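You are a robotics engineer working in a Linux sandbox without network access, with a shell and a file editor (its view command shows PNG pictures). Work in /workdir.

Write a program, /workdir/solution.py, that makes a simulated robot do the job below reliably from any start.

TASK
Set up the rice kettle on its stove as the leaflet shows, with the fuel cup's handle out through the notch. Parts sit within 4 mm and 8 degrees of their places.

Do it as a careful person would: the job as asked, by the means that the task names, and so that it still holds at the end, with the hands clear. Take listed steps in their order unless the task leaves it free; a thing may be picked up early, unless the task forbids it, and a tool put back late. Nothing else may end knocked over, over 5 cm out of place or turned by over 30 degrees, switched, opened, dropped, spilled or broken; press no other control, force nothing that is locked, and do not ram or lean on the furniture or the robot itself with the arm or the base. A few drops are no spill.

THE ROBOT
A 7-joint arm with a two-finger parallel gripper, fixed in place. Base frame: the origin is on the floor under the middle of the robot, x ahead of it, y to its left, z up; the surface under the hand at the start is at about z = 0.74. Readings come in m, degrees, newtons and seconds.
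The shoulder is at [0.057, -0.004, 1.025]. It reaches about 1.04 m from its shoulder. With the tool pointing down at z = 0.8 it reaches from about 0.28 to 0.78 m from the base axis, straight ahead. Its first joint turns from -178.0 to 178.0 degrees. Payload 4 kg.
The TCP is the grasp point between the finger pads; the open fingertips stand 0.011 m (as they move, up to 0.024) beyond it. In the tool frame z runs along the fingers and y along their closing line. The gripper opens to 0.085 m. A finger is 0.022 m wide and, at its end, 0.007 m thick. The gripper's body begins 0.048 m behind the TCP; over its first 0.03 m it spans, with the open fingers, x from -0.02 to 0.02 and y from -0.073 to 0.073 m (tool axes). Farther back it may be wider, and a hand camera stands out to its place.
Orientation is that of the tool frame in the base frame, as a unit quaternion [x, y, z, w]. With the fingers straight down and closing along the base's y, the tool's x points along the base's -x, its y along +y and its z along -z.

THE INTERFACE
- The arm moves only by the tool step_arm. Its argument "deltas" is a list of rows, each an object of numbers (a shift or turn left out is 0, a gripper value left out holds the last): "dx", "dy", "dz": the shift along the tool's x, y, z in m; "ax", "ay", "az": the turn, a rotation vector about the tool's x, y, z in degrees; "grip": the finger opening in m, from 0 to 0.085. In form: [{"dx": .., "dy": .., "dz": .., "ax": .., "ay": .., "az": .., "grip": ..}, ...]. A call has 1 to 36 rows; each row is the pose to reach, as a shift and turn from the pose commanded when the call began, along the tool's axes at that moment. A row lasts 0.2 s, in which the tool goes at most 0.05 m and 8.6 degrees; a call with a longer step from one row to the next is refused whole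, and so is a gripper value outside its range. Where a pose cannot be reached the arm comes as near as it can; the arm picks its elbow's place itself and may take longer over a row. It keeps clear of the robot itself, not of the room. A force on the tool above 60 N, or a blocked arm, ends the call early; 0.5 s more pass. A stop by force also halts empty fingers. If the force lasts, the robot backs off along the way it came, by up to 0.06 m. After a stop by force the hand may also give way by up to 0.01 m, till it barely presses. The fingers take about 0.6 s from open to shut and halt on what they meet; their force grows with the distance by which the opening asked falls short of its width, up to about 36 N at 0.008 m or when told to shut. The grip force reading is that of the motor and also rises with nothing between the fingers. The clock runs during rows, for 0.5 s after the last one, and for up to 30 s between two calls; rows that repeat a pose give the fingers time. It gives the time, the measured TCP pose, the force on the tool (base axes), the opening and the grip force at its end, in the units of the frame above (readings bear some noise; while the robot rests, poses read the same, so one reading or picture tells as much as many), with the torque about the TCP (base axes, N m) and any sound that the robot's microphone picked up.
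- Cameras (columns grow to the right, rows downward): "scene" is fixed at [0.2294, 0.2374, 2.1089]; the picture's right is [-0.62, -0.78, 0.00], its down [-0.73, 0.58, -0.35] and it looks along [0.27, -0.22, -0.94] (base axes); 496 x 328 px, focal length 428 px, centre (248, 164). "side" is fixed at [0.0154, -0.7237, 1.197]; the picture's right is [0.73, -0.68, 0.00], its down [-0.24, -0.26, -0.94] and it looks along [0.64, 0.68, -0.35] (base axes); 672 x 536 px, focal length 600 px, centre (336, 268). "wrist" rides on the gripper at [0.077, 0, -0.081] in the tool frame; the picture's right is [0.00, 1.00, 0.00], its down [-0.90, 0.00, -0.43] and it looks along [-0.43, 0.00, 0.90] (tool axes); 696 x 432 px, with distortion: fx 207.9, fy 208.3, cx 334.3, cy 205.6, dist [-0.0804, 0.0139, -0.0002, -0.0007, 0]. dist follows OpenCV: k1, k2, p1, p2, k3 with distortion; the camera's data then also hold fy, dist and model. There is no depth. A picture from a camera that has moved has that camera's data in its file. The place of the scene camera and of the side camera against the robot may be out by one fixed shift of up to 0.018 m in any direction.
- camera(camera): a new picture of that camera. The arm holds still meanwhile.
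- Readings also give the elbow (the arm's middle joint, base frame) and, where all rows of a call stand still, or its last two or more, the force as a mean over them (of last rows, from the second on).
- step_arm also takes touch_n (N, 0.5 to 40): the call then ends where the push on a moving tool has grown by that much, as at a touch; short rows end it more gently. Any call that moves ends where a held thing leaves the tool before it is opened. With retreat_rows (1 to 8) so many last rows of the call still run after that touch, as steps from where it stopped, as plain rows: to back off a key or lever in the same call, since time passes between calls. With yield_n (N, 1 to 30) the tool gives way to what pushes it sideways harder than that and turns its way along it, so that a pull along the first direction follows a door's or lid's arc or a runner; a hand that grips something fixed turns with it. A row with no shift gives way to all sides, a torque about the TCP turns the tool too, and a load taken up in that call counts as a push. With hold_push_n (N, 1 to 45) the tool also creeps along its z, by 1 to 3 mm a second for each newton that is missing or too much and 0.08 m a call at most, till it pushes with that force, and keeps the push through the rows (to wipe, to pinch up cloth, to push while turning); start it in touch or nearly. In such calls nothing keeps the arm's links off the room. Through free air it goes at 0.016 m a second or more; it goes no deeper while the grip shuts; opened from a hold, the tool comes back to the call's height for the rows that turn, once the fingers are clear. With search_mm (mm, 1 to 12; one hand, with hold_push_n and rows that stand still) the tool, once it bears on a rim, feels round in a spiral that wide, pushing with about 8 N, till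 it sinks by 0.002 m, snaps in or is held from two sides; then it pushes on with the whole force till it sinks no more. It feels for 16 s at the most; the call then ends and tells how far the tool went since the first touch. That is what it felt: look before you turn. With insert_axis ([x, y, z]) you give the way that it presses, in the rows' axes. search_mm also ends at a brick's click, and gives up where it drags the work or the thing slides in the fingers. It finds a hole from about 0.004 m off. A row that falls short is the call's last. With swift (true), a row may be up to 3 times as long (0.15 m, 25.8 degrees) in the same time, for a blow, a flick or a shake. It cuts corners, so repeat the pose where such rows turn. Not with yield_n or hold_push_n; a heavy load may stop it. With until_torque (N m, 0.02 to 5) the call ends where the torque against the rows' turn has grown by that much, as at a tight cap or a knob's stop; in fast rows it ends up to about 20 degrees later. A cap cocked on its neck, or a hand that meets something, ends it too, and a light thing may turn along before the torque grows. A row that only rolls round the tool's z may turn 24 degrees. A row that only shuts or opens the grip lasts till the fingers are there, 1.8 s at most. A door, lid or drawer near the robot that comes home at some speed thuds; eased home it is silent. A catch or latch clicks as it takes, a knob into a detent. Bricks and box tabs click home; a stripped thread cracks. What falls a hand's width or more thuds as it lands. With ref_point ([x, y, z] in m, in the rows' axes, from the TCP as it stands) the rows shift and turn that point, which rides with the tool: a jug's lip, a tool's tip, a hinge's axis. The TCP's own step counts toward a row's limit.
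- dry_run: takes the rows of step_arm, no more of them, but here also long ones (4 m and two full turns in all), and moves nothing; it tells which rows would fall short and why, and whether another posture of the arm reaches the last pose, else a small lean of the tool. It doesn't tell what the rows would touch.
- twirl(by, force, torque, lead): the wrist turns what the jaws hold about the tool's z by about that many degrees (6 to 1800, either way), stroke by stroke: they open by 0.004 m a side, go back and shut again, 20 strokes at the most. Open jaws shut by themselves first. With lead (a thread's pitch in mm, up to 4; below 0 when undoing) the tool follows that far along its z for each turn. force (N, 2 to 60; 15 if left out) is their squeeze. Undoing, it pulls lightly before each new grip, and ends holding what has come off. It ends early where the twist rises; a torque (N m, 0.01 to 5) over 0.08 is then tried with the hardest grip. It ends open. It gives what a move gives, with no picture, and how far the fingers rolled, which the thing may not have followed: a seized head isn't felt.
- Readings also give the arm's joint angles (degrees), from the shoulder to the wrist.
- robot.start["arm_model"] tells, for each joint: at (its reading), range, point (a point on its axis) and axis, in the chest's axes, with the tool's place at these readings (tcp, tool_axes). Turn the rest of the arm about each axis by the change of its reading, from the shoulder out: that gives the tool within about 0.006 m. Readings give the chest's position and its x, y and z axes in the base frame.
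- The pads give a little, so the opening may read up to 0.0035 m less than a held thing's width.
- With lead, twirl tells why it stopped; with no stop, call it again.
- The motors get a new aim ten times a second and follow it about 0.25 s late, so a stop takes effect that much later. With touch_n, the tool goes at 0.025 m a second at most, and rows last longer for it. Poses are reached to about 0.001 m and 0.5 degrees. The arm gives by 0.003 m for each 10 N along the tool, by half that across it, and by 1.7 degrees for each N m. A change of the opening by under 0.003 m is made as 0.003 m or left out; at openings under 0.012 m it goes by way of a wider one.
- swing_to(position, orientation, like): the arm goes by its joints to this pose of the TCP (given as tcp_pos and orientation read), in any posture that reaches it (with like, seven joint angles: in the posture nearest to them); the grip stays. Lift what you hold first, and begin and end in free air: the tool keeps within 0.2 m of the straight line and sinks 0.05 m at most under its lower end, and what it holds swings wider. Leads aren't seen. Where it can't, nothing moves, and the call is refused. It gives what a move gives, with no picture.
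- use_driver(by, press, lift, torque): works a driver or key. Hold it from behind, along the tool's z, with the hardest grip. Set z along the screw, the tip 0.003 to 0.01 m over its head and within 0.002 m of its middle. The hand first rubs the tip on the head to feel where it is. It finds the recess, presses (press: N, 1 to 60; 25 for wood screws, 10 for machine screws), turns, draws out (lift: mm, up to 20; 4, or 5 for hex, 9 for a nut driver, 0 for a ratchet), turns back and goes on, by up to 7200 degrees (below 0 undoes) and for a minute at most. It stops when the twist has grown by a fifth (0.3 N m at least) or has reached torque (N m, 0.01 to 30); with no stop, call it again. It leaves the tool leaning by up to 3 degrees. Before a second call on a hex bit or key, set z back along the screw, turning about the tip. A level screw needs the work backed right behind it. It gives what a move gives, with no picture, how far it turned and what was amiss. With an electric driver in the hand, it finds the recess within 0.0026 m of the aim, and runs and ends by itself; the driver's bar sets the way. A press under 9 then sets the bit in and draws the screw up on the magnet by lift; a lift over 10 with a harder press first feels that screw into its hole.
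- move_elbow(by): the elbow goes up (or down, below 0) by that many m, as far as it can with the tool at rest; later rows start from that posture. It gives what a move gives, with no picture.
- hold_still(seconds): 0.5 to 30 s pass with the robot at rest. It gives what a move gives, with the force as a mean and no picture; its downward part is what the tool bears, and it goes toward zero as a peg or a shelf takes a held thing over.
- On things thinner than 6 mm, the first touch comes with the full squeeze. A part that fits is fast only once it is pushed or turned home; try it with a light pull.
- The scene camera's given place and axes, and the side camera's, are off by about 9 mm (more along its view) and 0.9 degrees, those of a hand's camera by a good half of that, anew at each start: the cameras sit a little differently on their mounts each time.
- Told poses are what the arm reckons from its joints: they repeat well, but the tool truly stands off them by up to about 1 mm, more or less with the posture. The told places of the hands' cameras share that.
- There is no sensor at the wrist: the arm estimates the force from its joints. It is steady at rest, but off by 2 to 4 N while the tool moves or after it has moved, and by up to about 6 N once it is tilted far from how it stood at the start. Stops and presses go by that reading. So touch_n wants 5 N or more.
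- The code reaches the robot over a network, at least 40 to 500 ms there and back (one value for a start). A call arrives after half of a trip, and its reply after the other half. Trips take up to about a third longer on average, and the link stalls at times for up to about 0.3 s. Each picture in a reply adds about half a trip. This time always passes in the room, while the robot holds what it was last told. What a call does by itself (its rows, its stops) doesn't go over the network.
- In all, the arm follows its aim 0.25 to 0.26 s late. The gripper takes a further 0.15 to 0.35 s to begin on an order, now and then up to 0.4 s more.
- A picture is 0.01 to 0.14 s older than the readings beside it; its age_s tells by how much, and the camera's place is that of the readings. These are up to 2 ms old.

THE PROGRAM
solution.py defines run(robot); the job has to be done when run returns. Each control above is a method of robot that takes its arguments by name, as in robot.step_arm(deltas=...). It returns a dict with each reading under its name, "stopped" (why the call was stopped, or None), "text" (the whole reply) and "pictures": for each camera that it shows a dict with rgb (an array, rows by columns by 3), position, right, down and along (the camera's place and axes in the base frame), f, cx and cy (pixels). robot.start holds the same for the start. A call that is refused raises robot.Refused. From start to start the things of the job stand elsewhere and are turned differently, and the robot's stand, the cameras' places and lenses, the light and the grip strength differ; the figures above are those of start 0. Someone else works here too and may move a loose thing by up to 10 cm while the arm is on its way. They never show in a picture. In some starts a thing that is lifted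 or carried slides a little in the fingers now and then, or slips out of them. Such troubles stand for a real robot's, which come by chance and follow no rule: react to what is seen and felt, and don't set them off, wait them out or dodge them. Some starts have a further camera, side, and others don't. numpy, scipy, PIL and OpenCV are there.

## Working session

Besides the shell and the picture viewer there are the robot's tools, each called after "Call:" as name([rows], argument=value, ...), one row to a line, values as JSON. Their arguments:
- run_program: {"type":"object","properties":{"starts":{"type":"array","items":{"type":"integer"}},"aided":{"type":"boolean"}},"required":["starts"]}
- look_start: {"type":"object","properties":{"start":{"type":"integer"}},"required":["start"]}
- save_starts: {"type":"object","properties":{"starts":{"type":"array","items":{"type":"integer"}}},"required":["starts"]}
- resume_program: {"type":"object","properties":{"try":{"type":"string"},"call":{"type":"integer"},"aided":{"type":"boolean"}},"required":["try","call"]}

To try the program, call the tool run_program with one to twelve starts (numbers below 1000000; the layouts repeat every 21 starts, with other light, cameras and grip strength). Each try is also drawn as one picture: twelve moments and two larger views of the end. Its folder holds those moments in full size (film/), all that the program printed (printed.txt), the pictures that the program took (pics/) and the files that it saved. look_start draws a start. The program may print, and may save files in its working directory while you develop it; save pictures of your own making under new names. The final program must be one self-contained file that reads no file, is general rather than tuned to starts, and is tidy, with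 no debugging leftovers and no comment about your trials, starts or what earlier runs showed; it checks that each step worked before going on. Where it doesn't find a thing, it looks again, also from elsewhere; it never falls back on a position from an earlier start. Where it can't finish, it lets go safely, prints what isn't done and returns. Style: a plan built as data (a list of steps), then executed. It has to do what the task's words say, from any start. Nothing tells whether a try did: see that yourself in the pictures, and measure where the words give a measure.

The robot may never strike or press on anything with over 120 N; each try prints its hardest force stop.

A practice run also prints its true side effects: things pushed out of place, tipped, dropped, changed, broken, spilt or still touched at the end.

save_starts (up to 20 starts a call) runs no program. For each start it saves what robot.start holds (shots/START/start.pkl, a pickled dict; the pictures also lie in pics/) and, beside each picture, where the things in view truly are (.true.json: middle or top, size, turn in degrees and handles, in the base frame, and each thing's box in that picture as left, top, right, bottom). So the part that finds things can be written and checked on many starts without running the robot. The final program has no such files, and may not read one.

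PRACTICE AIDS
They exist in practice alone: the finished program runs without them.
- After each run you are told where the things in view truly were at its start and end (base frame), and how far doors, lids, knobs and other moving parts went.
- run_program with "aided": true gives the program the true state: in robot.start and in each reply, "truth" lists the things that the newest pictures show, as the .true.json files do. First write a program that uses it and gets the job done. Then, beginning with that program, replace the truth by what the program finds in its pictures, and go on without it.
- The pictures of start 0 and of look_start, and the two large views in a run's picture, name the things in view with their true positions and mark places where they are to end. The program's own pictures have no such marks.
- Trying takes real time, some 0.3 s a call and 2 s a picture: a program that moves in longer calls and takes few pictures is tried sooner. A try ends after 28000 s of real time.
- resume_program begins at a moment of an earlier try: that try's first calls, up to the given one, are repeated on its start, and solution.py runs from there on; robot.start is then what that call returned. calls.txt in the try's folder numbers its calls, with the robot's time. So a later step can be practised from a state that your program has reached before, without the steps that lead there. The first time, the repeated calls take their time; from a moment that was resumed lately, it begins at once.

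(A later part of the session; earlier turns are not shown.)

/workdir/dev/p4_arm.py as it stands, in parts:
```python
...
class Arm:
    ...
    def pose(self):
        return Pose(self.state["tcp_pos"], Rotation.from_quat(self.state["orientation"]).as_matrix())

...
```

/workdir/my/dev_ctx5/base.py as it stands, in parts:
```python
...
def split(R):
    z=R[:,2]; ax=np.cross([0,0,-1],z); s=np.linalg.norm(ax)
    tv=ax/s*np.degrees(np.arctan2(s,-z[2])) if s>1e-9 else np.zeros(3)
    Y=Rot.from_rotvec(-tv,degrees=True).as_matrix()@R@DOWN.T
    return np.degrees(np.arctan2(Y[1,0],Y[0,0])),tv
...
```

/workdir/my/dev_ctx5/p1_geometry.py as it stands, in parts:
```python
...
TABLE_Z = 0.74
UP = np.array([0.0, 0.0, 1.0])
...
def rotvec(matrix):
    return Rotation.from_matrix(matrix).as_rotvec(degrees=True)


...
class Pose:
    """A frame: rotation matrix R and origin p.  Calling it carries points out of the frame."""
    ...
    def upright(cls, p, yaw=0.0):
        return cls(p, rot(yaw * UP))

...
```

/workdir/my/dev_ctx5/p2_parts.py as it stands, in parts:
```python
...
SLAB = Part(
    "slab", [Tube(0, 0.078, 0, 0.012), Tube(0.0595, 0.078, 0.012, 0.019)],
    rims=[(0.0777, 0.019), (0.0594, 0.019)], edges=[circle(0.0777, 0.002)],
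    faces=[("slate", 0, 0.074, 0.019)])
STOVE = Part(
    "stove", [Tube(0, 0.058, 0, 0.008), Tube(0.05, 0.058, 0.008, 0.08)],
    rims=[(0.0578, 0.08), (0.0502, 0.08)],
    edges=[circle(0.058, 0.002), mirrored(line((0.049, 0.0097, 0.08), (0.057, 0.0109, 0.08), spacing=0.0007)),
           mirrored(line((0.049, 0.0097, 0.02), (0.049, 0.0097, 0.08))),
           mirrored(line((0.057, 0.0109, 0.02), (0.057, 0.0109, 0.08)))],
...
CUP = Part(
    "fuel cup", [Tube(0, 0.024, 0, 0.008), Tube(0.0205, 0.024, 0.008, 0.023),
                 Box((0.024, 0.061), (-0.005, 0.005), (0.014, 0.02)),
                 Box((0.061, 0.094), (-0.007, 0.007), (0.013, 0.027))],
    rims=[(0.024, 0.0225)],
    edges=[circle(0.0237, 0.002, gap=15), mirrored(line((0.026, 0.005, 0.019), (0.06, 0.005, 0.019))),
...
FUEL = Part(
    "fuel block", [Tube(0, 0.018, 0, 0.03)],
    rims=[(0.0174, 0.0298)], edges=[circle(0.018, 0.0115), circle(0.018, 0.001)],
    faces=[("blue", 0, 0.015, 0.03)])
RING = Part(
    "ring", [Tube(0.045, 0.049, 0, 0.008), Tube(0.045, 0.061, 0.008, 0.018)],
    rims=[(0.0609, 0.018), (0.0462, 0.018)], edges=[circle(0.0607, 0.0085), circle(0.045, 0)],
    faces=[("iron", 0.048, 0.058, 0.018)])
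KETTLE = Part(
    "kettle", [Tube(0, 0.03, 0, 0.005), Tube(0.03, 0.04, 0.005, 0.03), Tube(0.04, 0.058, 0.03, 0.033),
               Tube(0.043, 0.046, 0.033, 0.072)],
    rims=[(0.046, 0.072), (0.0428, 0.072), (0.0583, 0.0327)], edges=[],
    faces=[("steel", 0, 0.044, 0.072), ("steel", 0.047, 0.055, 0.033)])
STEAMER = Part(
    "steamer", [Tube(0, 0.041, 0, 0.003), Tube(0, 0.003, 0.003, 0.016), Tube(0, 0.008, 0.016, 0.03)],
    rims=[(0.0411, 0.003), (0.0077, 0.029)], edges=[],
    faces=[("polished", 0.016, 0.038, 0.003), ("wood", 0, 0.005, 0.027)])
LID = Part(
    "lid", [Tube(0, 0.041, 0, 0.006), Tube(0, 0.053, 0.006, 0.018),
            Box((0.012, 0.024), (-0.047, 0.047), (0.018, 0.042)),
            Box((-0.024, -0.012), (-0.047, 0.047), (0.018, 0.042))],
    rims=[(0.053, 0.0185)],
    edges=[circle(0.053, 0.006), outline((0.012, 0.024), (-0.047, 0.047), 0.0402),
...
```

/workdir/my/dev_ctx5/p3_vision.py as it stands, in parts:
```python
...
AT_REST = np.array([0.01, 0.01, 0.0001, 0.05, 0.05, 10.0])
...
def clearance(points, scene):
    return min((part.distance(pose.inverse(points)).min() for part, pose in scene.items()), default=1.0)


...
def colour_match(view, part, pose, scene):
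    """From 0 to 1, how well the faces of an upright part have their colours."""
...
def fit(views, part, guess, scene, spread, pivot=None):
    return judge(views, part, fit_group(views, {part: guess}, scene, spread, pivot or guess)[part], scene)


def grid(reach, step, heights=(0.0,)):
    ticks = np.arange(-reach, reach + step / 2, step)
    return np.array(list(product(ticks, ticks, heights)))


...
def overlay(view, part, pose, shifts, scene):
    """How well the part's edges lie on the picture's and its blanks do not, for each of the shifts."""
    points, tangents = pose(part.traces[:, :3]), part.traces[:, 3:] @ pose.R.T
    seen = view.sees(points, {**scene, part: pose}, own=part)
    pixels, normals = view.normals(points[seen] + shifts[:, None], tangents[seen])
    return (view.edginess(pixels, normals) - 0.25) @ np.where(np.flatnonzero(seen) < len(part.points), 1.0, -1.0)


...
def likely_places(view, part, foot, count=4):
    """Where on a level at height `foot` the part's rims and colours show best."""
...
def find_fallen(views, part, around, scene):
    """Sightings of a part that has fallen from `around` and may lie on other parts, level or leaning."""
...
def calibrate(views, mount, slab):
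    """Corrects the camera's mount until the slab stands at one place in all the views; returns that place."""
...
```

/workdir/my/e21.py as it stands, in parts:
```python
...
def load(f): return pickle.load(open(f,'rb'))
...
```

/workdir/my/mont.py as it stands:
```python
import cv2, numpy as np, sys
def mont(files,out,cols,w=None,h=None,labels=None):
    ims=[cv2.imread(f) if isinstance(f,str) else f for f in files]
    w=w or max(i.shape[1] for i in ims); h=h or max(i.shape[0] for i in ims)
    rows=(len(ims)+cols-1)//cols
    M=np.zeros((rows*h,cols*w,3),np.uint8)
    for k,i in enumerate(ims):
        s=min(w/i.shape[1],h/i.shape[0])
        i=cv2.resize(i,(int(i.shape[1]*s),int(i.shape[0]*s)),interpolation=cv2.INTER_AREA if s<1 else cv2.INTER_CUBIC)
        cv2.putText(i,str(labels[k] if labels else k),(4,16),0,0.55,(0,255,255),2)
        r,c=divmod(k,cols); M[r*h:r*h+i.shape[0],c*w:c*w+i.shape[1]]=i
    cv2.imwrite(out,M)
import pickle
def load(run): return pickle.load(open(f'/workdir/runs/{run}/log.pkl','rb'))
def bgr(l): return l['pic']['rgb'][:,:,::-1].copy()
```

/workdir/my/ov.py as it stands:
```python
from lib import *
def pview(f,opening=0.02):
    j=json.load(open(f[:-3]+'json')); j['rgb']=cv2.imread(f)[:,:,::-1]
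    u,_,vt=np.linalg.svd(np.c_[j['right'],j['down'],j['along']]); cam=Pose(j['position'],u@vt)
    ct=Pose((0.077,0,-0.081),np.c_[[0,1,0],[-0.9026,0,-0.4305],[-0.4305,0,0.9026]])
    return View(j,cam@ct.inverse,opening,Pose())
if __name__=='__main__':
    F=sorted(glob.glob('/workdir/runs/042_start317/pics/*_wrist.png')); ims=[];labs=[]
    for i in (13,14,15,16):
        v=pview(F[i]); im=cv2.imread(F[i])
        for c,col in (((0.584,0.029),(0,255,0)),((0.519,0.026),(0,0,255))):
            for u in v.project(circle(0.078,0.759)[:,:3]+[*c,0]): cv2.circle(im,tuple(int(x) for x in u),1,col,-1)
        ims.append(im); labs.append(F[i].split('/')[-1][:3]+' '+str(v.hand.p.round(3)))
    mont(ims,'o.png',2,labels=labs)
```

View /workdir/my/o.png

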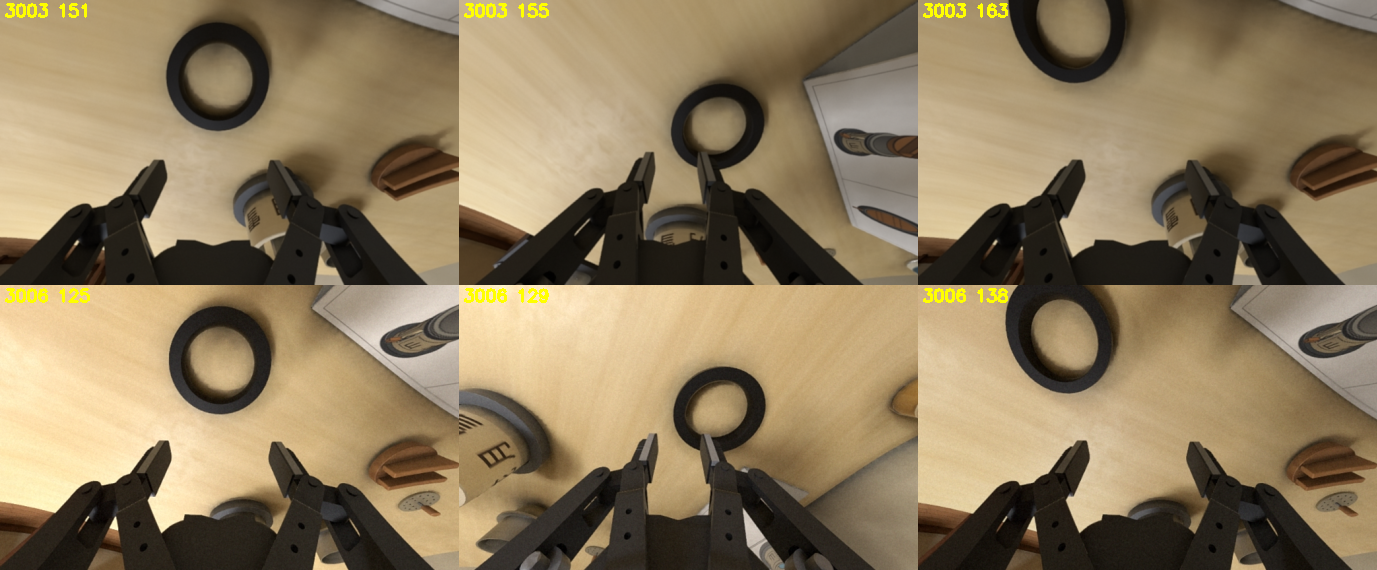

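Call:
run_program(starts=[3012,3013,3014,3015,3016,3017,3018,3019,3020,3037,3058,3079])

```text
start 3012: the program ran to its end; ended at 588 s after 300 calls; force stops 0; side effects: none; picture: runs/052_start3012/film.png
truly, at the start (base frame, m): round stove slab middle [0.498, -0.043, 0.749], turned -12.0 degrees; clay stove middle [0.454, 0.133, 0.78], turned 90.0 degrees; iron fuel cup middle [0.541, 0.321, 0.753], turned 128.0 degrees; blue fuel block middle [0.589, -0.404, 0.755], turned 30.0 degrees; iron stove ring middle [0.761, 0.203, 0.749], turned -52.0 degrees; flanged rice kettle middle [0.405, -0.247, 0.776], turned 69.0 degrees; steamer insert middle [0.688, -0.025, 0.755], turned 30.0 degrees; wooden kettle lid middle [0.728, -0.405, 0.761], turned 68.0 degrees
truly, at the end (base frame, m): round stove slab middle [0.498, -0.043, 0.749], turned -12.0 degrees; clay stove middle [0.497, -0.043, 0.792], turned -88.0 degrees; iron fuel cup middle [0.463, -0.044, 0.773], turned -88.0 degrees; blue fuel block middle [0.499, -0.044, 0.783], turned 61.0 degrees; iron stove ring middle [0.498, -0.043, 0.833], turned -66.0 degrees; flanged rice kettle middle [0.498, -0.043, 0.848], turned 102.0 degrees; steamer insert middle [0.498, -0.044, 0.861], turned 32.0 degrees; wooden kettle lid middle [0.498, -0.043, 0.899], turned 92.0 degrees
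Setback: the fuel cup slipped out of the fingers.
Setback: the fuel cup slipped out of the fingers.
Setback: the fuel cup slipped out of the fingers.
The rice kettle is set up.

start 3013: the program ran to its end; ended at 622 s after 298 calls; force stops 0; side effects: none; picture: runs/052_start3013/film.png
truly, at the start (base frame, m): round stove slab middle [0.539, -0.018, 0.749], turned -111.0 degrees; clay stove middle [0.503, 0.179, 0.78], turned 113.0 degrees; iron fuel cup middle [0.552, 0.373, 0.753], turned 116.0 degrees; blue fuel block middle [0.698, -0.462, 0.755], turned -167.0 degrees; iron stove ring middle [0.751, 0.064, 0.749], turned -176.0 degrees; flanged rice kettle middle [0.544, -0.215, 0.776], turned 84.0 degrees; steamer insert middle [0.611, -0.348, 0.755], turned 92.0 degrees; wooden kettle lid middle [0.789, -0.302, 0.761], turned 33.0 degrees
truly, at the end (base frame, m): round stove slab middle [0.539, -0.018, 0.749], turned -111.0 degrees; clay stove middle [0.538, -0.017, 0.792], turned -91.0 degrees; iron fuel cup middle [0.503, -0.016, 0.773], turned -92.0 degrees; blue fuel block middle [0.538, -0.018, 0.783], turned -124.0 degrees; iron stove ring middle [0.539, -0.017, 0.833], turned 170.0 degrees; flanged rice kettle middle [0.539, -0.018, 0.848], turned 95.0 degrees; steamer insert middle [0.539, -0.018, 0.861], turned 121.0 degrees; wooden kettle lid middle [0.539, -0.018, 0.899], turned 88.0 degrees
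Setback: the fuel cup slipped out of the fingers.
Setback: the fuel cup slipped out of the fingers.
The rice kettle is set up.

start 3014: the program ran to its end; ended at 454 s after 243 calls; force stops 0; side effects: none; picture: runs/052_start3014/film.png
truly, at the start (base frame, m): round stove slab middle [0.517, -0.038, 0.749], turned 91.0 degrees; clay stove middle [0.342, 0.029, 0.78], turned 27.0 degrees; iron fuel cup middle [0.737, 0.211, 0.753], turned 150.0 degrees; blue fuel block middle [0.78, -0.325, 0.755], turned -105.0 degrees; iron stove ring middle [0.742, 0.062, 0.749], turned -96.0 degrees; flanged rice kettle middle [0.471, -0.258, 0.776], turned 65.0 degrees; steamer insert middle [0.585, -0.469, 0.755], turned -45.0 degrees; wooden kettle lid middle [0.737, -0.222, 0.761], turned -98.0 degrees
truly, at the end (base frame, m): round stove slab middle [0.517, -0.038, 0.749], turned 91.0 degrees; clay stove middle [0.517, -0.039, 0.792], turned -87.0 degrees; iron fuel cup middle [0.483, -0.042, 0.773], turned -86.0 degrees; blue fuel block middle [0.518, -0.039, 0.783], turned -72.0 degrees; iron stove ring middle [0.517, -0.039, 0.833], turned -111.0 degrees; flanged rice kettle middle [0.518, -0.038, 0.848], turned 86.0 degrees; steamer insert middle [0.518, -0.036, 0.861], turned -13.0 degrees; wooden kettle lid middle [0.518, -0.039, 0.899], turned -86.0 degrees
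The rice kettle is set up.

start 3015: the program ran to its end; ended at 457 s after 230 calls; force stops 0; side effects: none; picture: runs/052_start3015/film.png
truly, at the start (base frame, m): round stove slab middle [0.633, 0.166, 0.749], turned 10.0 degrees; clay stove middle [0.54, 0.362, 0.78], turned 103.0 degrees; iron fuel cup middle [0.435, 0.586, 0.753], turned 175.0 degrees; blue fuel block middle [0.426, -0.216, 0.755], turned 107.0 degrees; iron stove ring middle [0.715, 0.441, 0.749], turned 119.0 degrees; flanged rice kettle middle [0.572, -0.035, 0.776], turned 128.0 degrees; steamer insert middle [0.649, -0.246, 0.755], turned -19.0 degrees; wooden kettle lid middle [0.758, -0.043, 0.761], turned -121.0 degrees
truly, at the end (base frame, m): round stove slab middle [0.633, 0.166, 0.749], turned 10.0 degrees; clay stove middle [0.632, 0.166, 0.792], turned -88.0 degrees; iron fuel cup middle [0.599, 0.164, 0.773], turned -87.0 degrees; blue fuel block middle [0.634, 0.166, 0.783], turned 155.0 degrees; iron stove ring middle [0.632, 0.165, 0.833], turned 99.0 degrees; flanged rice kettle middle [0.633, 0.166, 0.848], turned 147.0 degrees; steamer insert middle [0.633, 0.166, 0.861], turned 13.0 degrees; wooden kettle lid middle [0.633, 0.167, 0.899], turned -88.0 degrees; leaflet middle [0.949, 0.148, 0.873], turned -88.0 degrees
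The rice kettle is set up.

start 3016: the program ran to its end; ended at 481 s after 269 calls; force stops 0; side effects: none; picture: runs/052_start3016/film.png
truly, at the start (base frame, m): round stove slab middle [0.517, -0.029, 0.749], turned 79.0 degrees; clay stove middle [0.544, 0.185, 0.78], turned -59.0 degrees; iron fuel cup middle [0.602, 0.341, 0.753], turned 61.0 degrees; blue fuel block middle [0.517, -0.339, 0.755], turned 174.0 degrees; iron stove ring middle [0.724, 0.088, 0.749], turned -177.0 degrees; flanged rice kettle middle [0.505, -0.234, 0.776], turned 175.0 degrees; steamer insert middle [0.7, -0.335, 0.755], turned 62.0 degrees; wooden kettle lid middle [0.701, -0.115, 0.761], turned 96.0 degrees
truly, at the end (base frame, m): round stove slab middle [0.517, -0.029, 0.749], turned 79.0 degrees; clay stove middle [0.517, -0.03, 0.792], turned -89.0 degrees; iron fuel cup middle [0.482, -0.03, 0.773], turned -89.0 degrees; blue fuel block middle [0.517, -0.029, 0.783], turned -154.0 degrees; iron stove ring middle [0.516, -0.029, 0.833], turned 168.0 degrees; flanged rice kettle middle [0.517, -0.029, 0.848], turned -158.0 degrees; steamer insert middle [0.519, -0.029, 0.861], turned 97.0 degrees; wooden kettle lid middle [0.518, -0.029, 0.899], turned 90.0 degrees
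The rice kettle is set up.

start 3017: the program ran to its end; ended at 441 s after 233 calls; force stops 0; side effects: none; picture: runs/052_start3017/film.png
truly, at the start (base frame, m): round stove slab middle [0.681, 0.068, 0.749], turned 1.0 degrees; clay stove middle [0.452, 0.102, 0.78], turned 87.0 degrees; iron fuel cup middle [0.643, 0.434, 0.753], turned 94.0 degrees; blue fuel block middle [0.539, -0.338, 0.755], turned 110.0 degrees; iron stove ring middle [0.629, 0.269, 0.749], turned -110.0 degrees; flanged rice kettle middle [0.562, -0.184, 0.776], turned 105.0 degrees; steamer insert middle [0.713, -0.349, 0.755], turned -179.0 degrees; wooden kettle lid middle [0.708, -0.168, 0.761], turned -5.0 degrees; leaflet middle [0.956, 0.073, 0.873], turned -91.0 degrees
truly, at the end (base frame, m): round stove slab middle [0.681, 0.068, 0.749], turned 1.0 degrees; clay stove middle [0.68, 0.067, 0.792], turned -91.0 degrees; iron fuel cup middle [0.645, 0.069, 0.773], turned -91.0 degrees; blue fuel block middle [0.68, 0.068, 0.783], turned 154.0 degrees; iron stove ring middle [0.68, 0.067, 0.833], turned -126.0 degrees; flanged rice kettle middle [0.68, 0.067, 0.848], turned 132.0 degrees; steamer insert middle [0.68, 0.068, 0.861], turned -135.0 degrees; wooden kettle lid middle [0.68, 0.068, 0.899], turned 89.0 degrees; leaflet middle [0.956, 0.073, 0.873], turned -91.0 degrees
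The rice kettle is set up.

start 3018: the program ran to its end; ended at 393 s after 216 calls; force stops 0; side effects: none; picture: runs/052_start3018/film.png
truly, at the start (base frame, m): round stove slab middle [0.565, 0.158, 0.749], turned 179.0 degrees; clay stove middle [0.436, 0.342, 0.78], turned 18.0 degrees; iron fuel cup middle [0.398, 0.508, 0.753], turned -162.0 degrees; blue fuel block middle [0.544, 0.003, 0.755], turned -116.0 degrees; iron stove ring middle [0.734, 0.406, 0.749], turned 94.0 degrees; flanged rice kettle middle [0.405, 0.031, 0.776], turned -86.0 degrees; steamer insert middle [0.518, -0.208, 0.755], turned 169.0 degrees; wooden kettle lid middle [0.712, -0.098, 0.761], turned 59.0 degrees
truly, at the end (base frame, m): round stove slab middle [0.565, 0.158, 0.749], turned 179.0 degrees; clay stove middle [0.564, 0.158, 0.792], turned -91.0 degrees; iron fuel cup middle [0.529, 0.159, 0.773], turned -91.0 degrees; blue fuel block middle [0.565, 0.159, 0.783], turned -102.0 degrees; iron stove ring middle [0.564, 0.158, 0.833], turned 73.0 degrees; flanged rice kettle middle [0.564, 0.159, 0.848], turned -76.0 degrees; steamer insert middle [0.564, 0.16, 0.861], turned -152.0 degrees; wooden kettle lid middle [0.564, 0.159, 0.899], turned 88.0 degrees
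The rice kettle is set up.

start 3019: the program ran to its end; ended at 395 s after 214 calls; force stops 0; side effects: none; picture: runs/052_start3019/film.png
truly, at the start (base frame, m): round stove slab middle [0.53, -0.035, 0.749], turned -90.0 degrees; clay stove middle [0.75, 0.009, 0.78], turned 2.0 degrees; iron fuel cup middle [0.607, 0.285, 0.753], turned -64.0 degrees; blue fuel block middle [0.507, -0.393, 0.755], turned -180.0 degrees; iron stove ring middle [0.55, 0.144, 0.749], turned -174.0 degrees; flanged rice kettle middle [0.496, -0.25, 0.776], turned 81.0 degrees; steamer insert middle [0.697, -0.431, 0.755], turned 85.0 degrees; wooden kettle lid middle [0.698, -0.235, 0.761], turned 44.0 degrees
truly, at the end (base frame, m): round stove slab middle [0.53, -0.035, 0.749], turned -90.0 degrees; clay stove middle [0.53, -0.035, 0.792], turned -94.0 degrees; iron fuel cup middle [0.495, -0.032, 0.773], turned -93.0 degrees; blue fuel block middle [0.531, -0.035, 0.783], turned -141.0 degrees; iron stove ring middle [0.53, -0.035, 0.833], turned 166.0 degrees; flanged rice kettle middle [0.531, -0.034, 0.848], turned 105.0 degrees; steamer insert middle [0.531, -0.035, 0.861], turned 114.0 degrees; wooden kettle lid middle [0.53, -0.033, 0.899], turned 87.0 degrees
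The rice kettle is set up.

start 3020: the program ran to its end; ended at 348 s after 185 calls; force stops 0; side effects: none; picture: runs/052_start3020/film.png
truly, at the start (base frame, m): round stove slab middle [0.502, 0.103, 0.749], turned 179.0 degrees; clay stove middle [0.455, 0.282, 0.78], turned -73.0 degrees; iron fuel cup middle [0.615, 0.277, 0.753], turned 29.0 degrees; blue fuel block middle [0.785, -0.045, 0.755], turned 102.0 degrees; iron stove ring middle [0.731, 0.102, 0.749], turned -32.0 degrees; flanged rice kettle middle [0.458, -0.122, 0.776], turned -9.0 degrees; steamer insert middle [0.667, -0.228, 0.755], turned -69.0 degrees; wooden kettle lid middle [0.625, -0.077, 0.761], turned 33.0 degrees
truly, at the end (base frame, m): round stove slab middle [0.502, 0.103, 0.749], turned 179.0 degrees; clay stove middle [0.503, 0.105, 0.792], turned -91.0 degrees; iron fuel cup middle [0.467, 0.104, 0.773], turned -90.0 degrees; blue fuel block middle [0.503, 0.104, 0.783], turned 114.0 degrees; iron stove ring middle [0.503, 0.105, 0.833], turned -21.0 degrees; flanged rice kettle middle [0.484, -0.005, 0.785], turned 29.0 degrees; steamer insert middle [0.667, -0.228, 0.755], turned -69.0 degrees; wooden kettle lid middle [0.625, -0.077, 0.761], turned 33.0 degrees
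Setback: the kettle slipped out of the fingers.
Setback: no grip reaches the kettle.
Setback: no grip reaches the kettle.
Setback: no grip reaches the kettle.
Setback: no grip reaches the kettle.
Setback: no grip reaches the kettle.
Not finished. Not in place: kettle, steamer, lid

start 3037: the program ran to its end; ended at 389 s after 222 calls; force stops 0; side effects: none; picture: runs/052_start3037/film.png
truly, at the start (base frame, m): round stove slab middle [0.517, -0.029, 0.749], turned 79.0 degrees; clay stove middle [0.544, 0.185, 0.78], turned -59.0 degrees; iron fuel cup middle [0.602, 0.341, 0.753], turned 61.0 degrees; blue fuel block middle [0.517, -0.339, 0.755], turned 174.0 degrees; iron stove ring middle [0.724, 0.088, 0.749], turned -177.0 degrees; flanged rice kettle middle [0.505, -0.234, 0.776], turned 175.0 degrees; steamer insert middle [0.7, -0.335, 0.755], turned 62.0 degrees; wooden kettle lid middle [0.701, -0.115, 0.761], turned 96.0 degrees
truly, at the end (base frame, m): round stove slab middle [0.517, -0.029, 0.749], turned 79.0 degrees; clay stove middle [0.518, -0.028, 0.792], turned -88.0 degrees; iron fuel cup middle [0.482, -0.029, 0.773], turned -89.0 degrees; blue fuel block middle [0.517, -0.029, 0.783], turned -157.0 degrees; iron stove ring middle [0.518, -0.028, 0.833], turned 166.0 degrees; flanged rice kettle middle [0.516, -0.029, 0.848], turned -154.0 degrees; steamer insert middle [0.517, -0.029, 0.861], turned 80.0 degrees; wooden kettle lid middle [0.515, -0.029, 0.899], turned 92.0 degrees
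The rice kettle is set up.

start 3058: the program ran to its end; ended at 378 s after 218 calls; force stops 0; side effects: none; picture: runs/052_start3058/film.png
truly, at the start (base frame, m): round stove slab middle [0.517, -0.029, 0.749], turned 79.0 degrees; clay stove middle [0.544, 0.185, 0.78], turned -59.0 degrees; iron fuel cup middle [0.602, 0.341, 0.753], turned 61.0 degrees; blue fuel block middle [0.517, -0.339, 0.755], turned 174.0 degrees; iron stove ring middle [0.724, 0.088, 0.749], turned -177.0 degrees; flanged rice kettle middle [0.505, -0.234, 0.776], turned 175.0 degrees; steamer insert middle [0.7, -0.335, 0.755], turned 62.0 degrees; wooden kettle lid middle [0.701, -0.115, 0.761], turned 96.0 degrees
truly, at the end (base frame, m): round stove slab middle [0.517, -0.029, 0.749], turned 79.0 degrees; clay stove middle [0.518, -0.029, 0.792], turned -90.0 degrees; iron fuel cup middle [0.482, -0.029, 0.773], turned -90.0 degrees; blue fuel block middle [0.517, -0.029, 0.783], turned -157.0 degrees; iron stove ring middle [0.518, -0.029, 0.833], turned 168.0 degrees; flanged rice kettle middle [0.517, -0.028, 0.848], turned -168.0 degrees; steamer insert middle [0.518, -0.028, 0.861], turned 95.0 degrees; wooden kettle lid middle [0.517, -0.028, 0.899], turned 90.0 degrees
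The rice kettle is set up.

start 3079: the program ran to its end; ended at 376 s after 216 calls; force stops 0; side effects: none; picture: runs/052_start3079/film.png
truly, at the start (base frame, m): round stove slab middle [0.517, -0.029, 0.749], turned 79.0 degrees; clay stove middle [0.544, 0.185, 0.78], turned -59.0 degrees; iron fuel cup middle [0.602, 0.341, 0.753], turned 61.0 degrees; blue fuel block middle [0.517, -0.339, 0.755], turned 174.0 degrees; iron stove ring middle [0.724, 0.088, 0.749], turned -177.0 degrees; flanged rice kettle middle [0.505, -0.234, 0.776], turned 175.0 degrees; steamer insert middle [0.7, -0.335, 0.755], turned 62.0 degrees; wooden kettle lid middle [0.701, -0.115, 0.761], turned 96.0 degrees
truly, at the end (base frame, m): round stove slab middle [0.517, -0.029, 0.749], turned 79.0 degrees; clay stove middle [0.518, -0.029, 0.792], turned -90.0 degrees; iron fuel cup middle [0.483, -0.029, 0.773], turned -88.0 degrees; iron stove ring middle [0.517, -0.029, 0.833], turned 178.0 degrees; flanged rice kettle middle [0.517, -0.028, 0.848], turned -157.0 degrees; steamer insert middle [0.518, -0.028, 0.861], turned 94.0 degrees; wooden kettle lid middle [0.516, -0.029, 0.899], turned 91.0 degrees
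The rice kettle is set up.
```

View /workdir/runs/052_start3020/film.png

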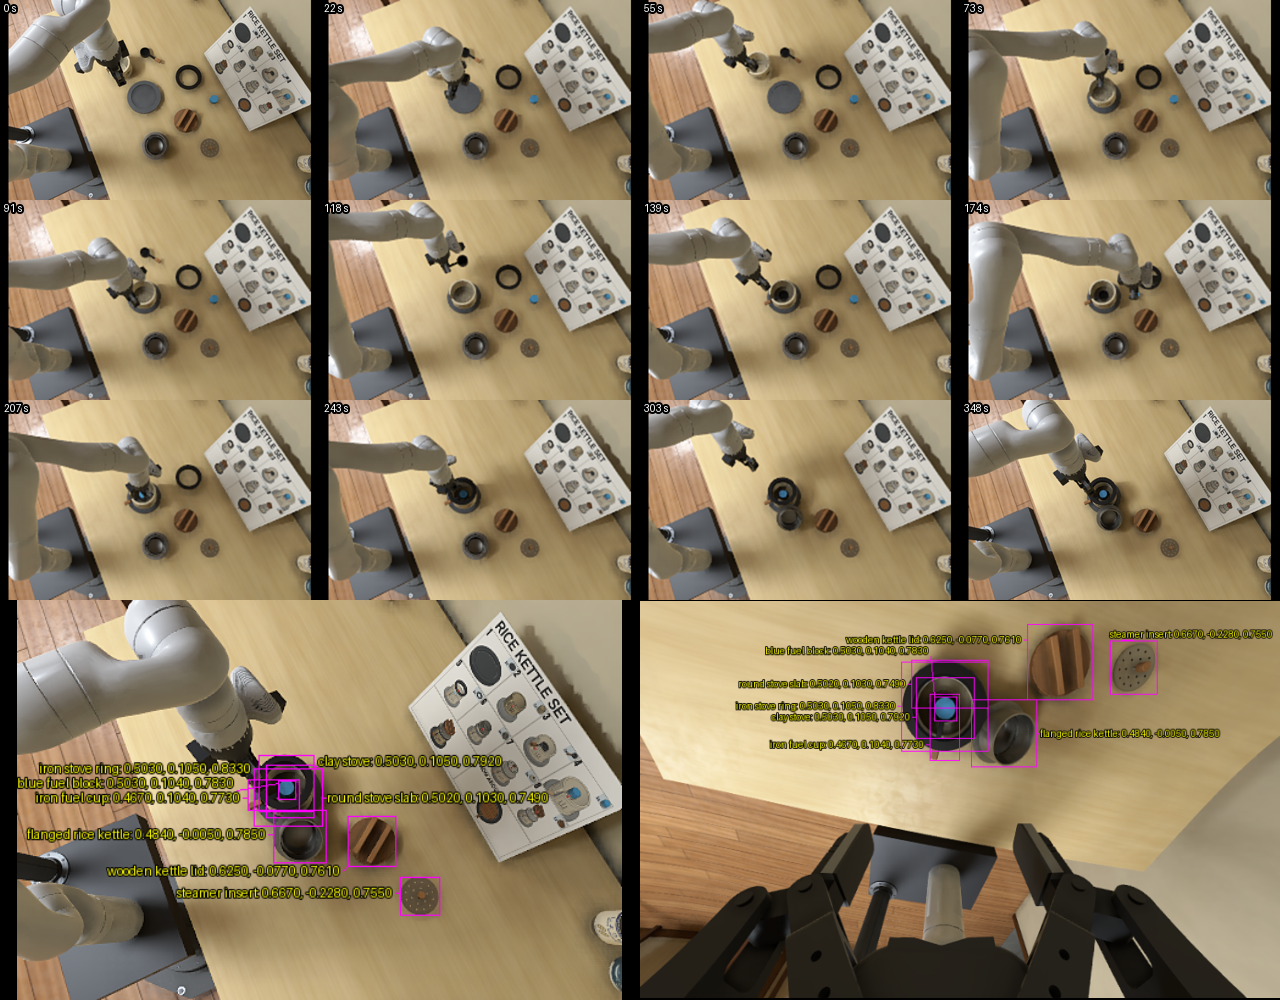

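```bash
cd /workdir/my; cp ../solution.py final_ctx6a.py; md5sum final_ctx6a.py; for r in 052_start3020 052_start3079; do python3 - <<EOF
import glob,json
F=sorted(glob.glob('/workdir/runs/$r/pics/*_wrist.json'))
print('$r',[(i,f.split('/')[-1][:3],[round(x,2) for x in json.load(open(f))['position']]) for i,f in enumerate(F) if 32<i<62])
EOF
done; tail -45 ../runs/052_start3020/calls.txt | awk '{printf "%s:%s:%s ", $1,$2,$4}'
```

```text
8dafa8c34ae8206b5044915a0f8a0b08  final_ctx6a.py
052_start3020 [(33, '143', [0.75, 0.11, 0.93]), (34, '146', [0.75, 0.19, 0.92]), (35, '152', [0.74, 0.19, 0.88]), (36, '154', [0.63, 0.2, 0.97]), (37, '157', [0.5, 0.2, 0.95]), (38, '166', [0.5, 0.19, 1.01]), (39, '169', [0.52, 0.11, 1.01]), (40, '171', [0.47, -0.13, 0.98]), (41, '174', [0.55, -0.12, 0.96]), (42, '180', [0.55, -0.12, 0.91]), (43, '182', [0.55, 0.02, 1.0]), (44, '185', [0.5, 0.14, 1.05]), (45, '187', [0.51, 0.05, 1.04]), (46, '191', [0.53, -0.1, 1.02]), (47, '193', [0.54, 0.05, 1.02]), (48, '195', [0.51, 0.13, 1.02]), (49, '198', [0.47, 0.28, 1.02]), (50, '200', [0.5, 0.19, 1.01]), (51, '202', [0.52, 0.11, 1.01]), (52, '204', [0.54, 0.03, 1.01]), (53, '207', [0.52, 0.11, 1.01]), (54, '209', [0.54, 0.03, 1.01]), (55, '211', [0.52, 0.11, 1.01]), (56, '213', [0.5, 0.19, 1.01]), (57, '215', [0.52, 0.11, 1.01]), (58, '218', [0.5, 0.19, 1.01]), (59, '220', [0.52, 0.11, 1.01])]
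052_start3079 [(33, '137', [0.67, 0.12, 0.97]), (34, '140', [0.56, 0.06, 0.95]), (35, '149', [0.54, 0.05, 1.01]), (36, '151', [0.53, -0.03, 1.01]), (37, '154', [0.52, -0.24, 0.98]), (38, '156', [0.58, -0.27, 0.96]), (39, '161', [0.58, -0.27, 0.91]), (40, '164', [0.6, -0.16, 1.0]), (41, '167', [0.61, -0.03, 1.0]), (42, '176', [0.54, 0.05, 1.06]), (43, '178', [0.53, -0.03, 1.06]), (44, '180', [0.71, -0.34, 0.94]), (45, '184', [0.75, -0.36, 0.94]), (46, '189', [0.75, -0.36, 0.89]), (47, '197', [0.62, -0.31, 0.94]), (48, '200', [0.69, -0.31, 0.93]), (49, '206', [0.69, -0.31, 0.88]), (50, '208', [0.62, -0.11, 1.01]), (51, '211', [0.58, 0.01, 1.01]), (52, '220', [0.54, 0.05, 1.05]), (53, '222', [0.53, -0.03, 1.06]), (54, '224', [0.72, -0.12, 0.95]), (55, '229', [0.69, -0.04, 0.93]), (56, '234', [0.69, -0.04, 0.89]), (57, '236', [0.63, -0.01, 1.03]), (58, '240', [0.51, 0.05, 1.02]), (59, '248', [0.54, 0.05, 1.09]), (60, '250', [0.53, -0.03, 1.09])]
141:265.0:step_arm 142:266.0:move_elbow 143:266.2:camera 144:268.0:step_arm 145:270.5:step_arm 146:272.0:step_arm 147:274.1:step_arm 148:274.3:camera 149:276.9:step_arm 150:277.1:camera 151:279.3:step_arm 152:281.8:step_arm 153:282.0:camera 154:284.0:step_arm 155:284.3:camera 156:286.8:step_arm 157:288.3:step_arm 158:288.5:camera 159:297.7:step_arm 160:297.9:camera 161:299.9:step_arm 162:300.1:camera 163:302.5:step_arm 164:302.7:camera 165:309.4:step_arm 166:309.6:camera 167:311.6:step_arm 168:311.9:camera 169:317.2:step_arm 170:317.4:camera 171:319.5:step_arm 172:319.7:camera 173:324.8:step_arm 174:325.0:camera 175:327.1:step_arm 176:327.2:camera 177:332.4:step_arm 178:332.6:camera 179:334.6:step_arm 180:334.8:camera 181:339.8:step_arm 182:340.0:camera 183:342.0:step_arm 184:342.2:camera 185:347.5:step_arm 
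```

```bash
cd /workdir/my; python3 - <<'EOF'
import glob,cv2,json
from mont import *
ims=[];labs=[]
for r,idx in (('052_start3020',(43,44,45,46,47,48,49)),('052_start3079',(36,))):
    F=sorted(glob.glob(f'/workdir/runs/{r}/pics/*_wrist.png'))
    for i in idx:
        ims.append(cv2.imread(F[i])[:330,60:630]); labs.append(r[-4:]+' '+F[i].split('/')[-1][:3])
mont(ims,'o.png',2,labels=labs)
EOF
```

```text
(no output)
```

View /workdir/my/o.png

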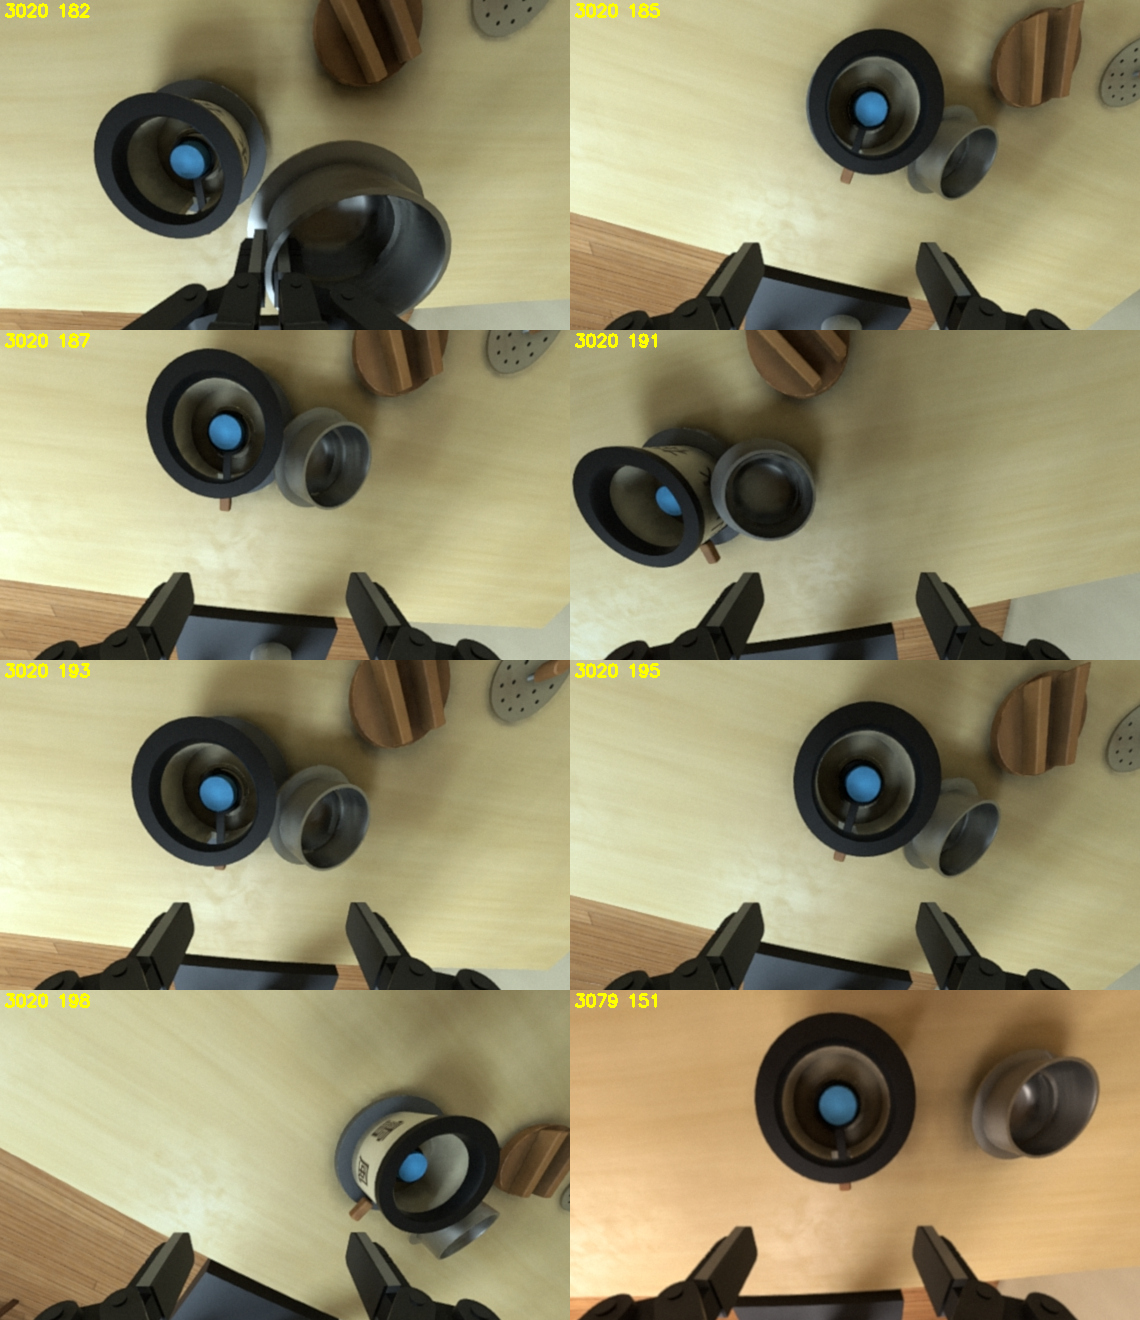

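```bash
cd /workdir/my; cat > e23.py <<'EOF'
from ov import *
import time
F=sorted(glob.glob('/workdir/runs/052_start3020/pics/*_wrist.png'))
mount=Pose()
def V(i,o=0.085):
    v=pview(F[i],o); v.mount=mount; return v
def setup():
    slab=calibrate([V(i) for i in (5,6,7,8)],mount,Pose((0.502,0.103,TABLE_Z)))
    sc={SLAB:slab}
    c=np.array([0.503,0.105,0]); vs=[V(38),V(39)]
    sc[STOVE]=Pose.upright(c+(TABLE_Z+.012)*UP,-181); sc[CUP]=Pose.upright(c+(TABLE_Z+.02)*UP,-180); sc[FUEL]=Pose(c+(TABLE_Z+.028)*UP); sc[RING]=Pose(c+(TABLE_Z+.084)*UP)
    for p in (RING,STOVE): sc[p]=fit(vs,p,sc[p],sc,AT_REST/3).pose
    sc[LID]=Pose.upright((0.625,-0.077,TABLE_Z),-57); sc[STEAMER]=Pose((0.667,-0.228,TABLE_Z))
    return sc
if __name__=='__main__':
    sc=setup(); print(mount.p,rotvec(mount.R),{p.name:q.p.round(4) for p,q in sc.items()})
    for idx,around in (((44,45,46),(0.49,0.06,0.855)),((47,48,49),(0.503,0.13,0.83))):
        vs=[V(i) for i in idx]; t=time.time()
        for seen in find_fallen(vs,KETTLE,np.array(around),sc):
            print(seen.pose.p.round(3),round(seen.pose.tilt,1),round(seen.quality,2),round(seen.shown,2),round(colour_match(vs[1],KETTLE,seen.pose,sc),2),round(clearance(seen.pose(KETTLE.skin),sc),4))
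        print(time.time()-t)
        for foot in np.arange(TABLE_Z,0.86,0.008): print(round(foot,3),[(p[:2].round(3).tolist(),round(sum(overlay(v,KETTLE,Pose(p),grid(.002,.002),sc) for v in vs).max())) for p in likely_places(vs[1],KETTLE,foot,3)])
        break
EOF
python3 e23.py
```

```text
[0.00160455 0.00328509 0.00381647] [-0.03792667  0.55789766  0.03586915] {'slab': array([0.5016, 0.1036, 0.7399]), 'stove': array([0.5029, 0.103 , 0.752 ]), 'fuel cup': array([0.503, 0.105, 0.76 ]), 'fuel block': array([0.503, 0.105, 0.768]), 'ring': array([0.5019, 0.1025, 0.824 ]), 'lid': array([ 0.625, -0.077,  0.74 ]), 'steamer': array([ 0.667, -0.228,  0.74 ])}
[0.485 0.004 0.749] 9.7 0.34 0.79 1.0 -0.003
[ 0.483 -0.002  0.75 ] 2.5 0.32 0.76 1.0 -0.0034
[0.499 0.127 0.768] 19.4 0.44 0.48 1.0 -0.0039
6.421209335327148
0.74 [([0.483, -0.012], 181), ([0.5, 0.113], 52), ([0.478, 0.12], 45)]
0.748 [([0.483, -0.007], 172), ([0.5, 0.11], 67), ([0.525, 0.12], 33)]
0.756 [([0.485, -0.005], 131), ([0.502, 0.105], 107), ([0.522, 0.118], 39)]
0.764 [([0.485, 0.0], 70), ([0.5, 0.103], 91), ([0.518, 0.12], 47)]
0.772 [([0.488, 0.005], 44), ([0.5, 0.103], 193), ([0.2, 0.008], -13)]
0.78 [([0.488, 0.008], 14), ([0.49, 0.11], 101), ([0.495, 0.093], 56)]
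0.788 [([0.492, 0.108], 56), ([0.49, 0.01], -25), ([0.512, 0.105], 53)]
0.796 [([0.495, 0.103], 54), ([0.505, 0.088], 41), ([0.51, 0.103], 65)]
0.804 [([0.505, 0.088], -3), ([0.5, 0.105], 33), ([0.498, 0.015], -19)]
0.812 [([0.502, 0.103], 67), ([0.5, 0.018], -31), ([0.298, 0.0], -26)]
0.82 [([0.502, 0.093], 62), ([0.498, 0.025], -33), ([0.305, 0.003], -34)]
0.828 [([0.502, 0.09], 21), ([0.495, 0.03], -59), ([0.302, 0.008], -28)]
0.836 [([0.502, 0.085], -30), ([0.41, 0.065], -75), ([0.32, 0.013], -29)]
0.844 [([0.498, 0.083], -63), ([0.415, 0.058], -69), ([0.33, 0.018], -25)]
0.852 [([0.498, 0.075], -79), ([0.425, 0.05], -73), ([0.49, 0.043], -94)]
```

```bash
cd /workdir/runs; grep -H "slipped" 0[1-5]*/printed.txt | sed 's/.printed.txt:Setback: the//; s/ slipped out of the fingers.//' | awk '{a[$1]=a[$1]" "$2$3} END{for(k in a) print k,a[k]}' | sort; for r in 052_start3012 052_start3013; do python3 - <<EOF
import glob,json
F=sorted(glob.glob('/workdir/runs/$r/pics/*_wrist.json'))
print('$r',[(i,f.split('/')[-1][:3],[round(x,2) for x in json.load(open(f))['position']]) for i,f in enumerate(F) if 15<i<58])
EOF
done
```

```text
012_start4/printed.txt:Stopped:  thelid
012_start8  ring
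013_start19  fuelcup
013_start4  fuelcup
015_start21  ring steamer
015_start28  ring
015_start29  fuelblock
015_start33  steamer lid
017_start22/printed.txt:the  fuelblock
018_start22/printed.txt:the  ringslipped
019_start22/printed.txt:the  ringslipped
020_start22/printed.txt:the  kettleslipped
022_start22/printed.txt:the  lidslipped
023_start22/printed.txt:the  fuelblock
024_start22/printed.txt:the  fuelblock
025_start22/printed.txt:the  fuelblock
026_start22/printed.txt:the  fuelblock
027_start22/printed.txt:the  fuelblock
028_start22/printed.txt:the  fuelblock
029_start22/printed.txt:the  fuelblock
030_start22/printed.txt:the  ringslipped
031_start22/printed.txt:the  ringslipped
032_start22  kettle
033_start22/printed.txt:the  steamerslipped
034_start22/printed.txt:the  fuelcup
036_start22/printed.txt:the  steamerslipped
037_start22/printed.txt:the  steamerslipped
038_start22/printed.txt:the  lidslipped
039_start36  ring ring
039_start37  fuelblock
039_start40  steamer
039_start45  fuelblock fuelblock
039_start53  ring lid lid lid
040_start47  lid
040_start52  fuelcup
040_start58  steamer steamer
041_start67  lid
041_start71  steamer
041_start77  steamer
042_start105  fuelcup
042_start1059  fuelcup lid
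042_start317  fuelblock
042_start741  kettle
042_start847  ring kettle
043_start2133  fuelcup
051_start3000  kettle
052_start3012  fuelcup fuelcup fuelcup
052_start3013  fuelcup fuelcup
052_start3020  kettle
052_start3012 [(16, '064', [0.53, 0.31, 0.94]), (17, '068', [0.63, 0.39, 0.92]), (18, '074', [0.63, 0.39, 0.88]), (19, '084', [0.53, 0.31, 0.94]), (20, '089', [0.51, 0.3, 0.92]), (21, '095', [0.51, 0.3, 0.88]), (22, '100', [0.57, 0.12, 0.95]), (23, '102', [0.54, 0.2, 0.95]), (24, '104', [0.48, 0.34, 0.95]), (25, '107', [0.54, 0.22, 0.94]), (26, '110', [0.58, 0.22, 0.93]), (27, '117', [0.57, 0.15, 0.95]), (28, '119', [0.54, 0.22, 0.95]), (29, '121', [0.47, 0.36, 0.95]), (30, '124', [0.54, 0.22, 0.94]), (31, '127', [0.59, 0.22, 0.93]), (32, '133', [0.59, 0.22, 0.88]), (33, '142', [0.54, 0.22, 0.94]), (34, '145', [0.52, 0.22, 0.92]), (35, '151', [0.53, 0.22, 0.88]), (36, '154', [0.57, 0.08, 0.95]), (37, '156', [0.54, 0.16, 0.95]), (38, '159', [0.5, 0.31, 0.95]), (39, '162', [0.54, 0.18, 0.94]), (40, '166', [0.52, 0.18, 0.92]), (41, '171', [0.52, 0.18, 0.88]), (42, '173', [0.51, 0.09, 0.96]), (43, '177', [0.5, -0.04, 0.96]), (44, '187', [0.51, -0.13, 1.0]), (45, '189', [0.51, -0.05, 1.0]), (46, '192', [0.6, -0.41, 0.94]), (47, '197', [0.61, -0.48, 0.94]), (48, '202', [0.61, -0.48, 0.89]), (49, '204', [0.59, -0.22, 0.92]), (50, '208', [0.55, -0.1, 0.92]), (51, '216', [0.52, 0.04, 1.0]), (52, '218', [0.51, -0.04, 1.0]), (53, '222', [0.78, 0.21, 0.93]), (54, '226', [0.69, 0.26, 0.92]), (55, '231', [0.69, 0.26, 0.88]), (56, '234', [0.54, 0.12, 0.97]), (57, '237', [0.44, 0.03, 0.95])]
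052_start3013 [(16, '066', [0.53, 0.37, 0.94]), (17, '071', [0.45, 0.38, 0.92]), (18, '077', [0.45, 0.38, 0.87]), (19, '088', [0.53, 0.37, 0.94]), (20, '091', [0.52, 0.36, 0.92]), (21, '097', [0.52, 0.36, 0.88]), (22, '102', [0.58, 0.29, 0.95]), (23, '104', [0.53, 0.36, 0.95]), (24, '107', [0.44, 0.48, 0.95]), (25, '111', [0.53, 0.36, 0.94]), (26, '116', [0.51, 0.35, 0.92]), (27, '121', [0.51, 0.35, 0.88]), (28, '126', [0.59, 0.27, 0.95]), (29, '128', [0.54, 0.34, 0.95]), (30, '131', [0.45, 0.46, 0.95]), (31, '135', [0.54, 0.34, 0.94]), (32, '139', [0.53, 0.33, 0.92]), (33, '145', [0.53, 0.33, 0.88]), (34, '147', [0.53, 0.11, 0.96]), (35, '151', [0.54, -0.02, 0.96]), (36, '153', [0.53, 0.11, 0.96]), (37, '156', [0.52, -0.02, 0.97]), (38, '166', [0.56, 0.06, 1.0]), (39, '170', [0.55, -0.02, 1.0]), (40, '172', [0.69, -0.46, 0.94]), (41, '175', [0.74, -0.48, 0.94]), (42, '181', [0.74, -0.48, 0.9]), (43, '191', [0.53, -0.44, 0.94]), (44, '195', [0.44, -0.45, 0.94]), (45, '201', [0.45, -0.45, 0.89]), (46, '203', [0.49, -0.21, 0.96]), (47, '206', [0.5, -0.09, 0.92]), (48, '216', [0.55, -0.1, 1.0]), (49, '218', [0.56, -0.02, 1.0]), (50, '222', [0.77, 0.06, 0.93]), (51, '225', [0.77, -0.03, 0.92]), (52, '230', [0.76, -0.03, 0.88]), (53, '232', [0.65, -0.06, 0.97]), (54, '236', [0.53, -0.11, 0.95]), (55, '244', [0.55, -0.1, 1.01]), (56, '246', [0.56, -0.02, 1.01]), (57, '249', [0.61, -0.19, 0.98])]
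```

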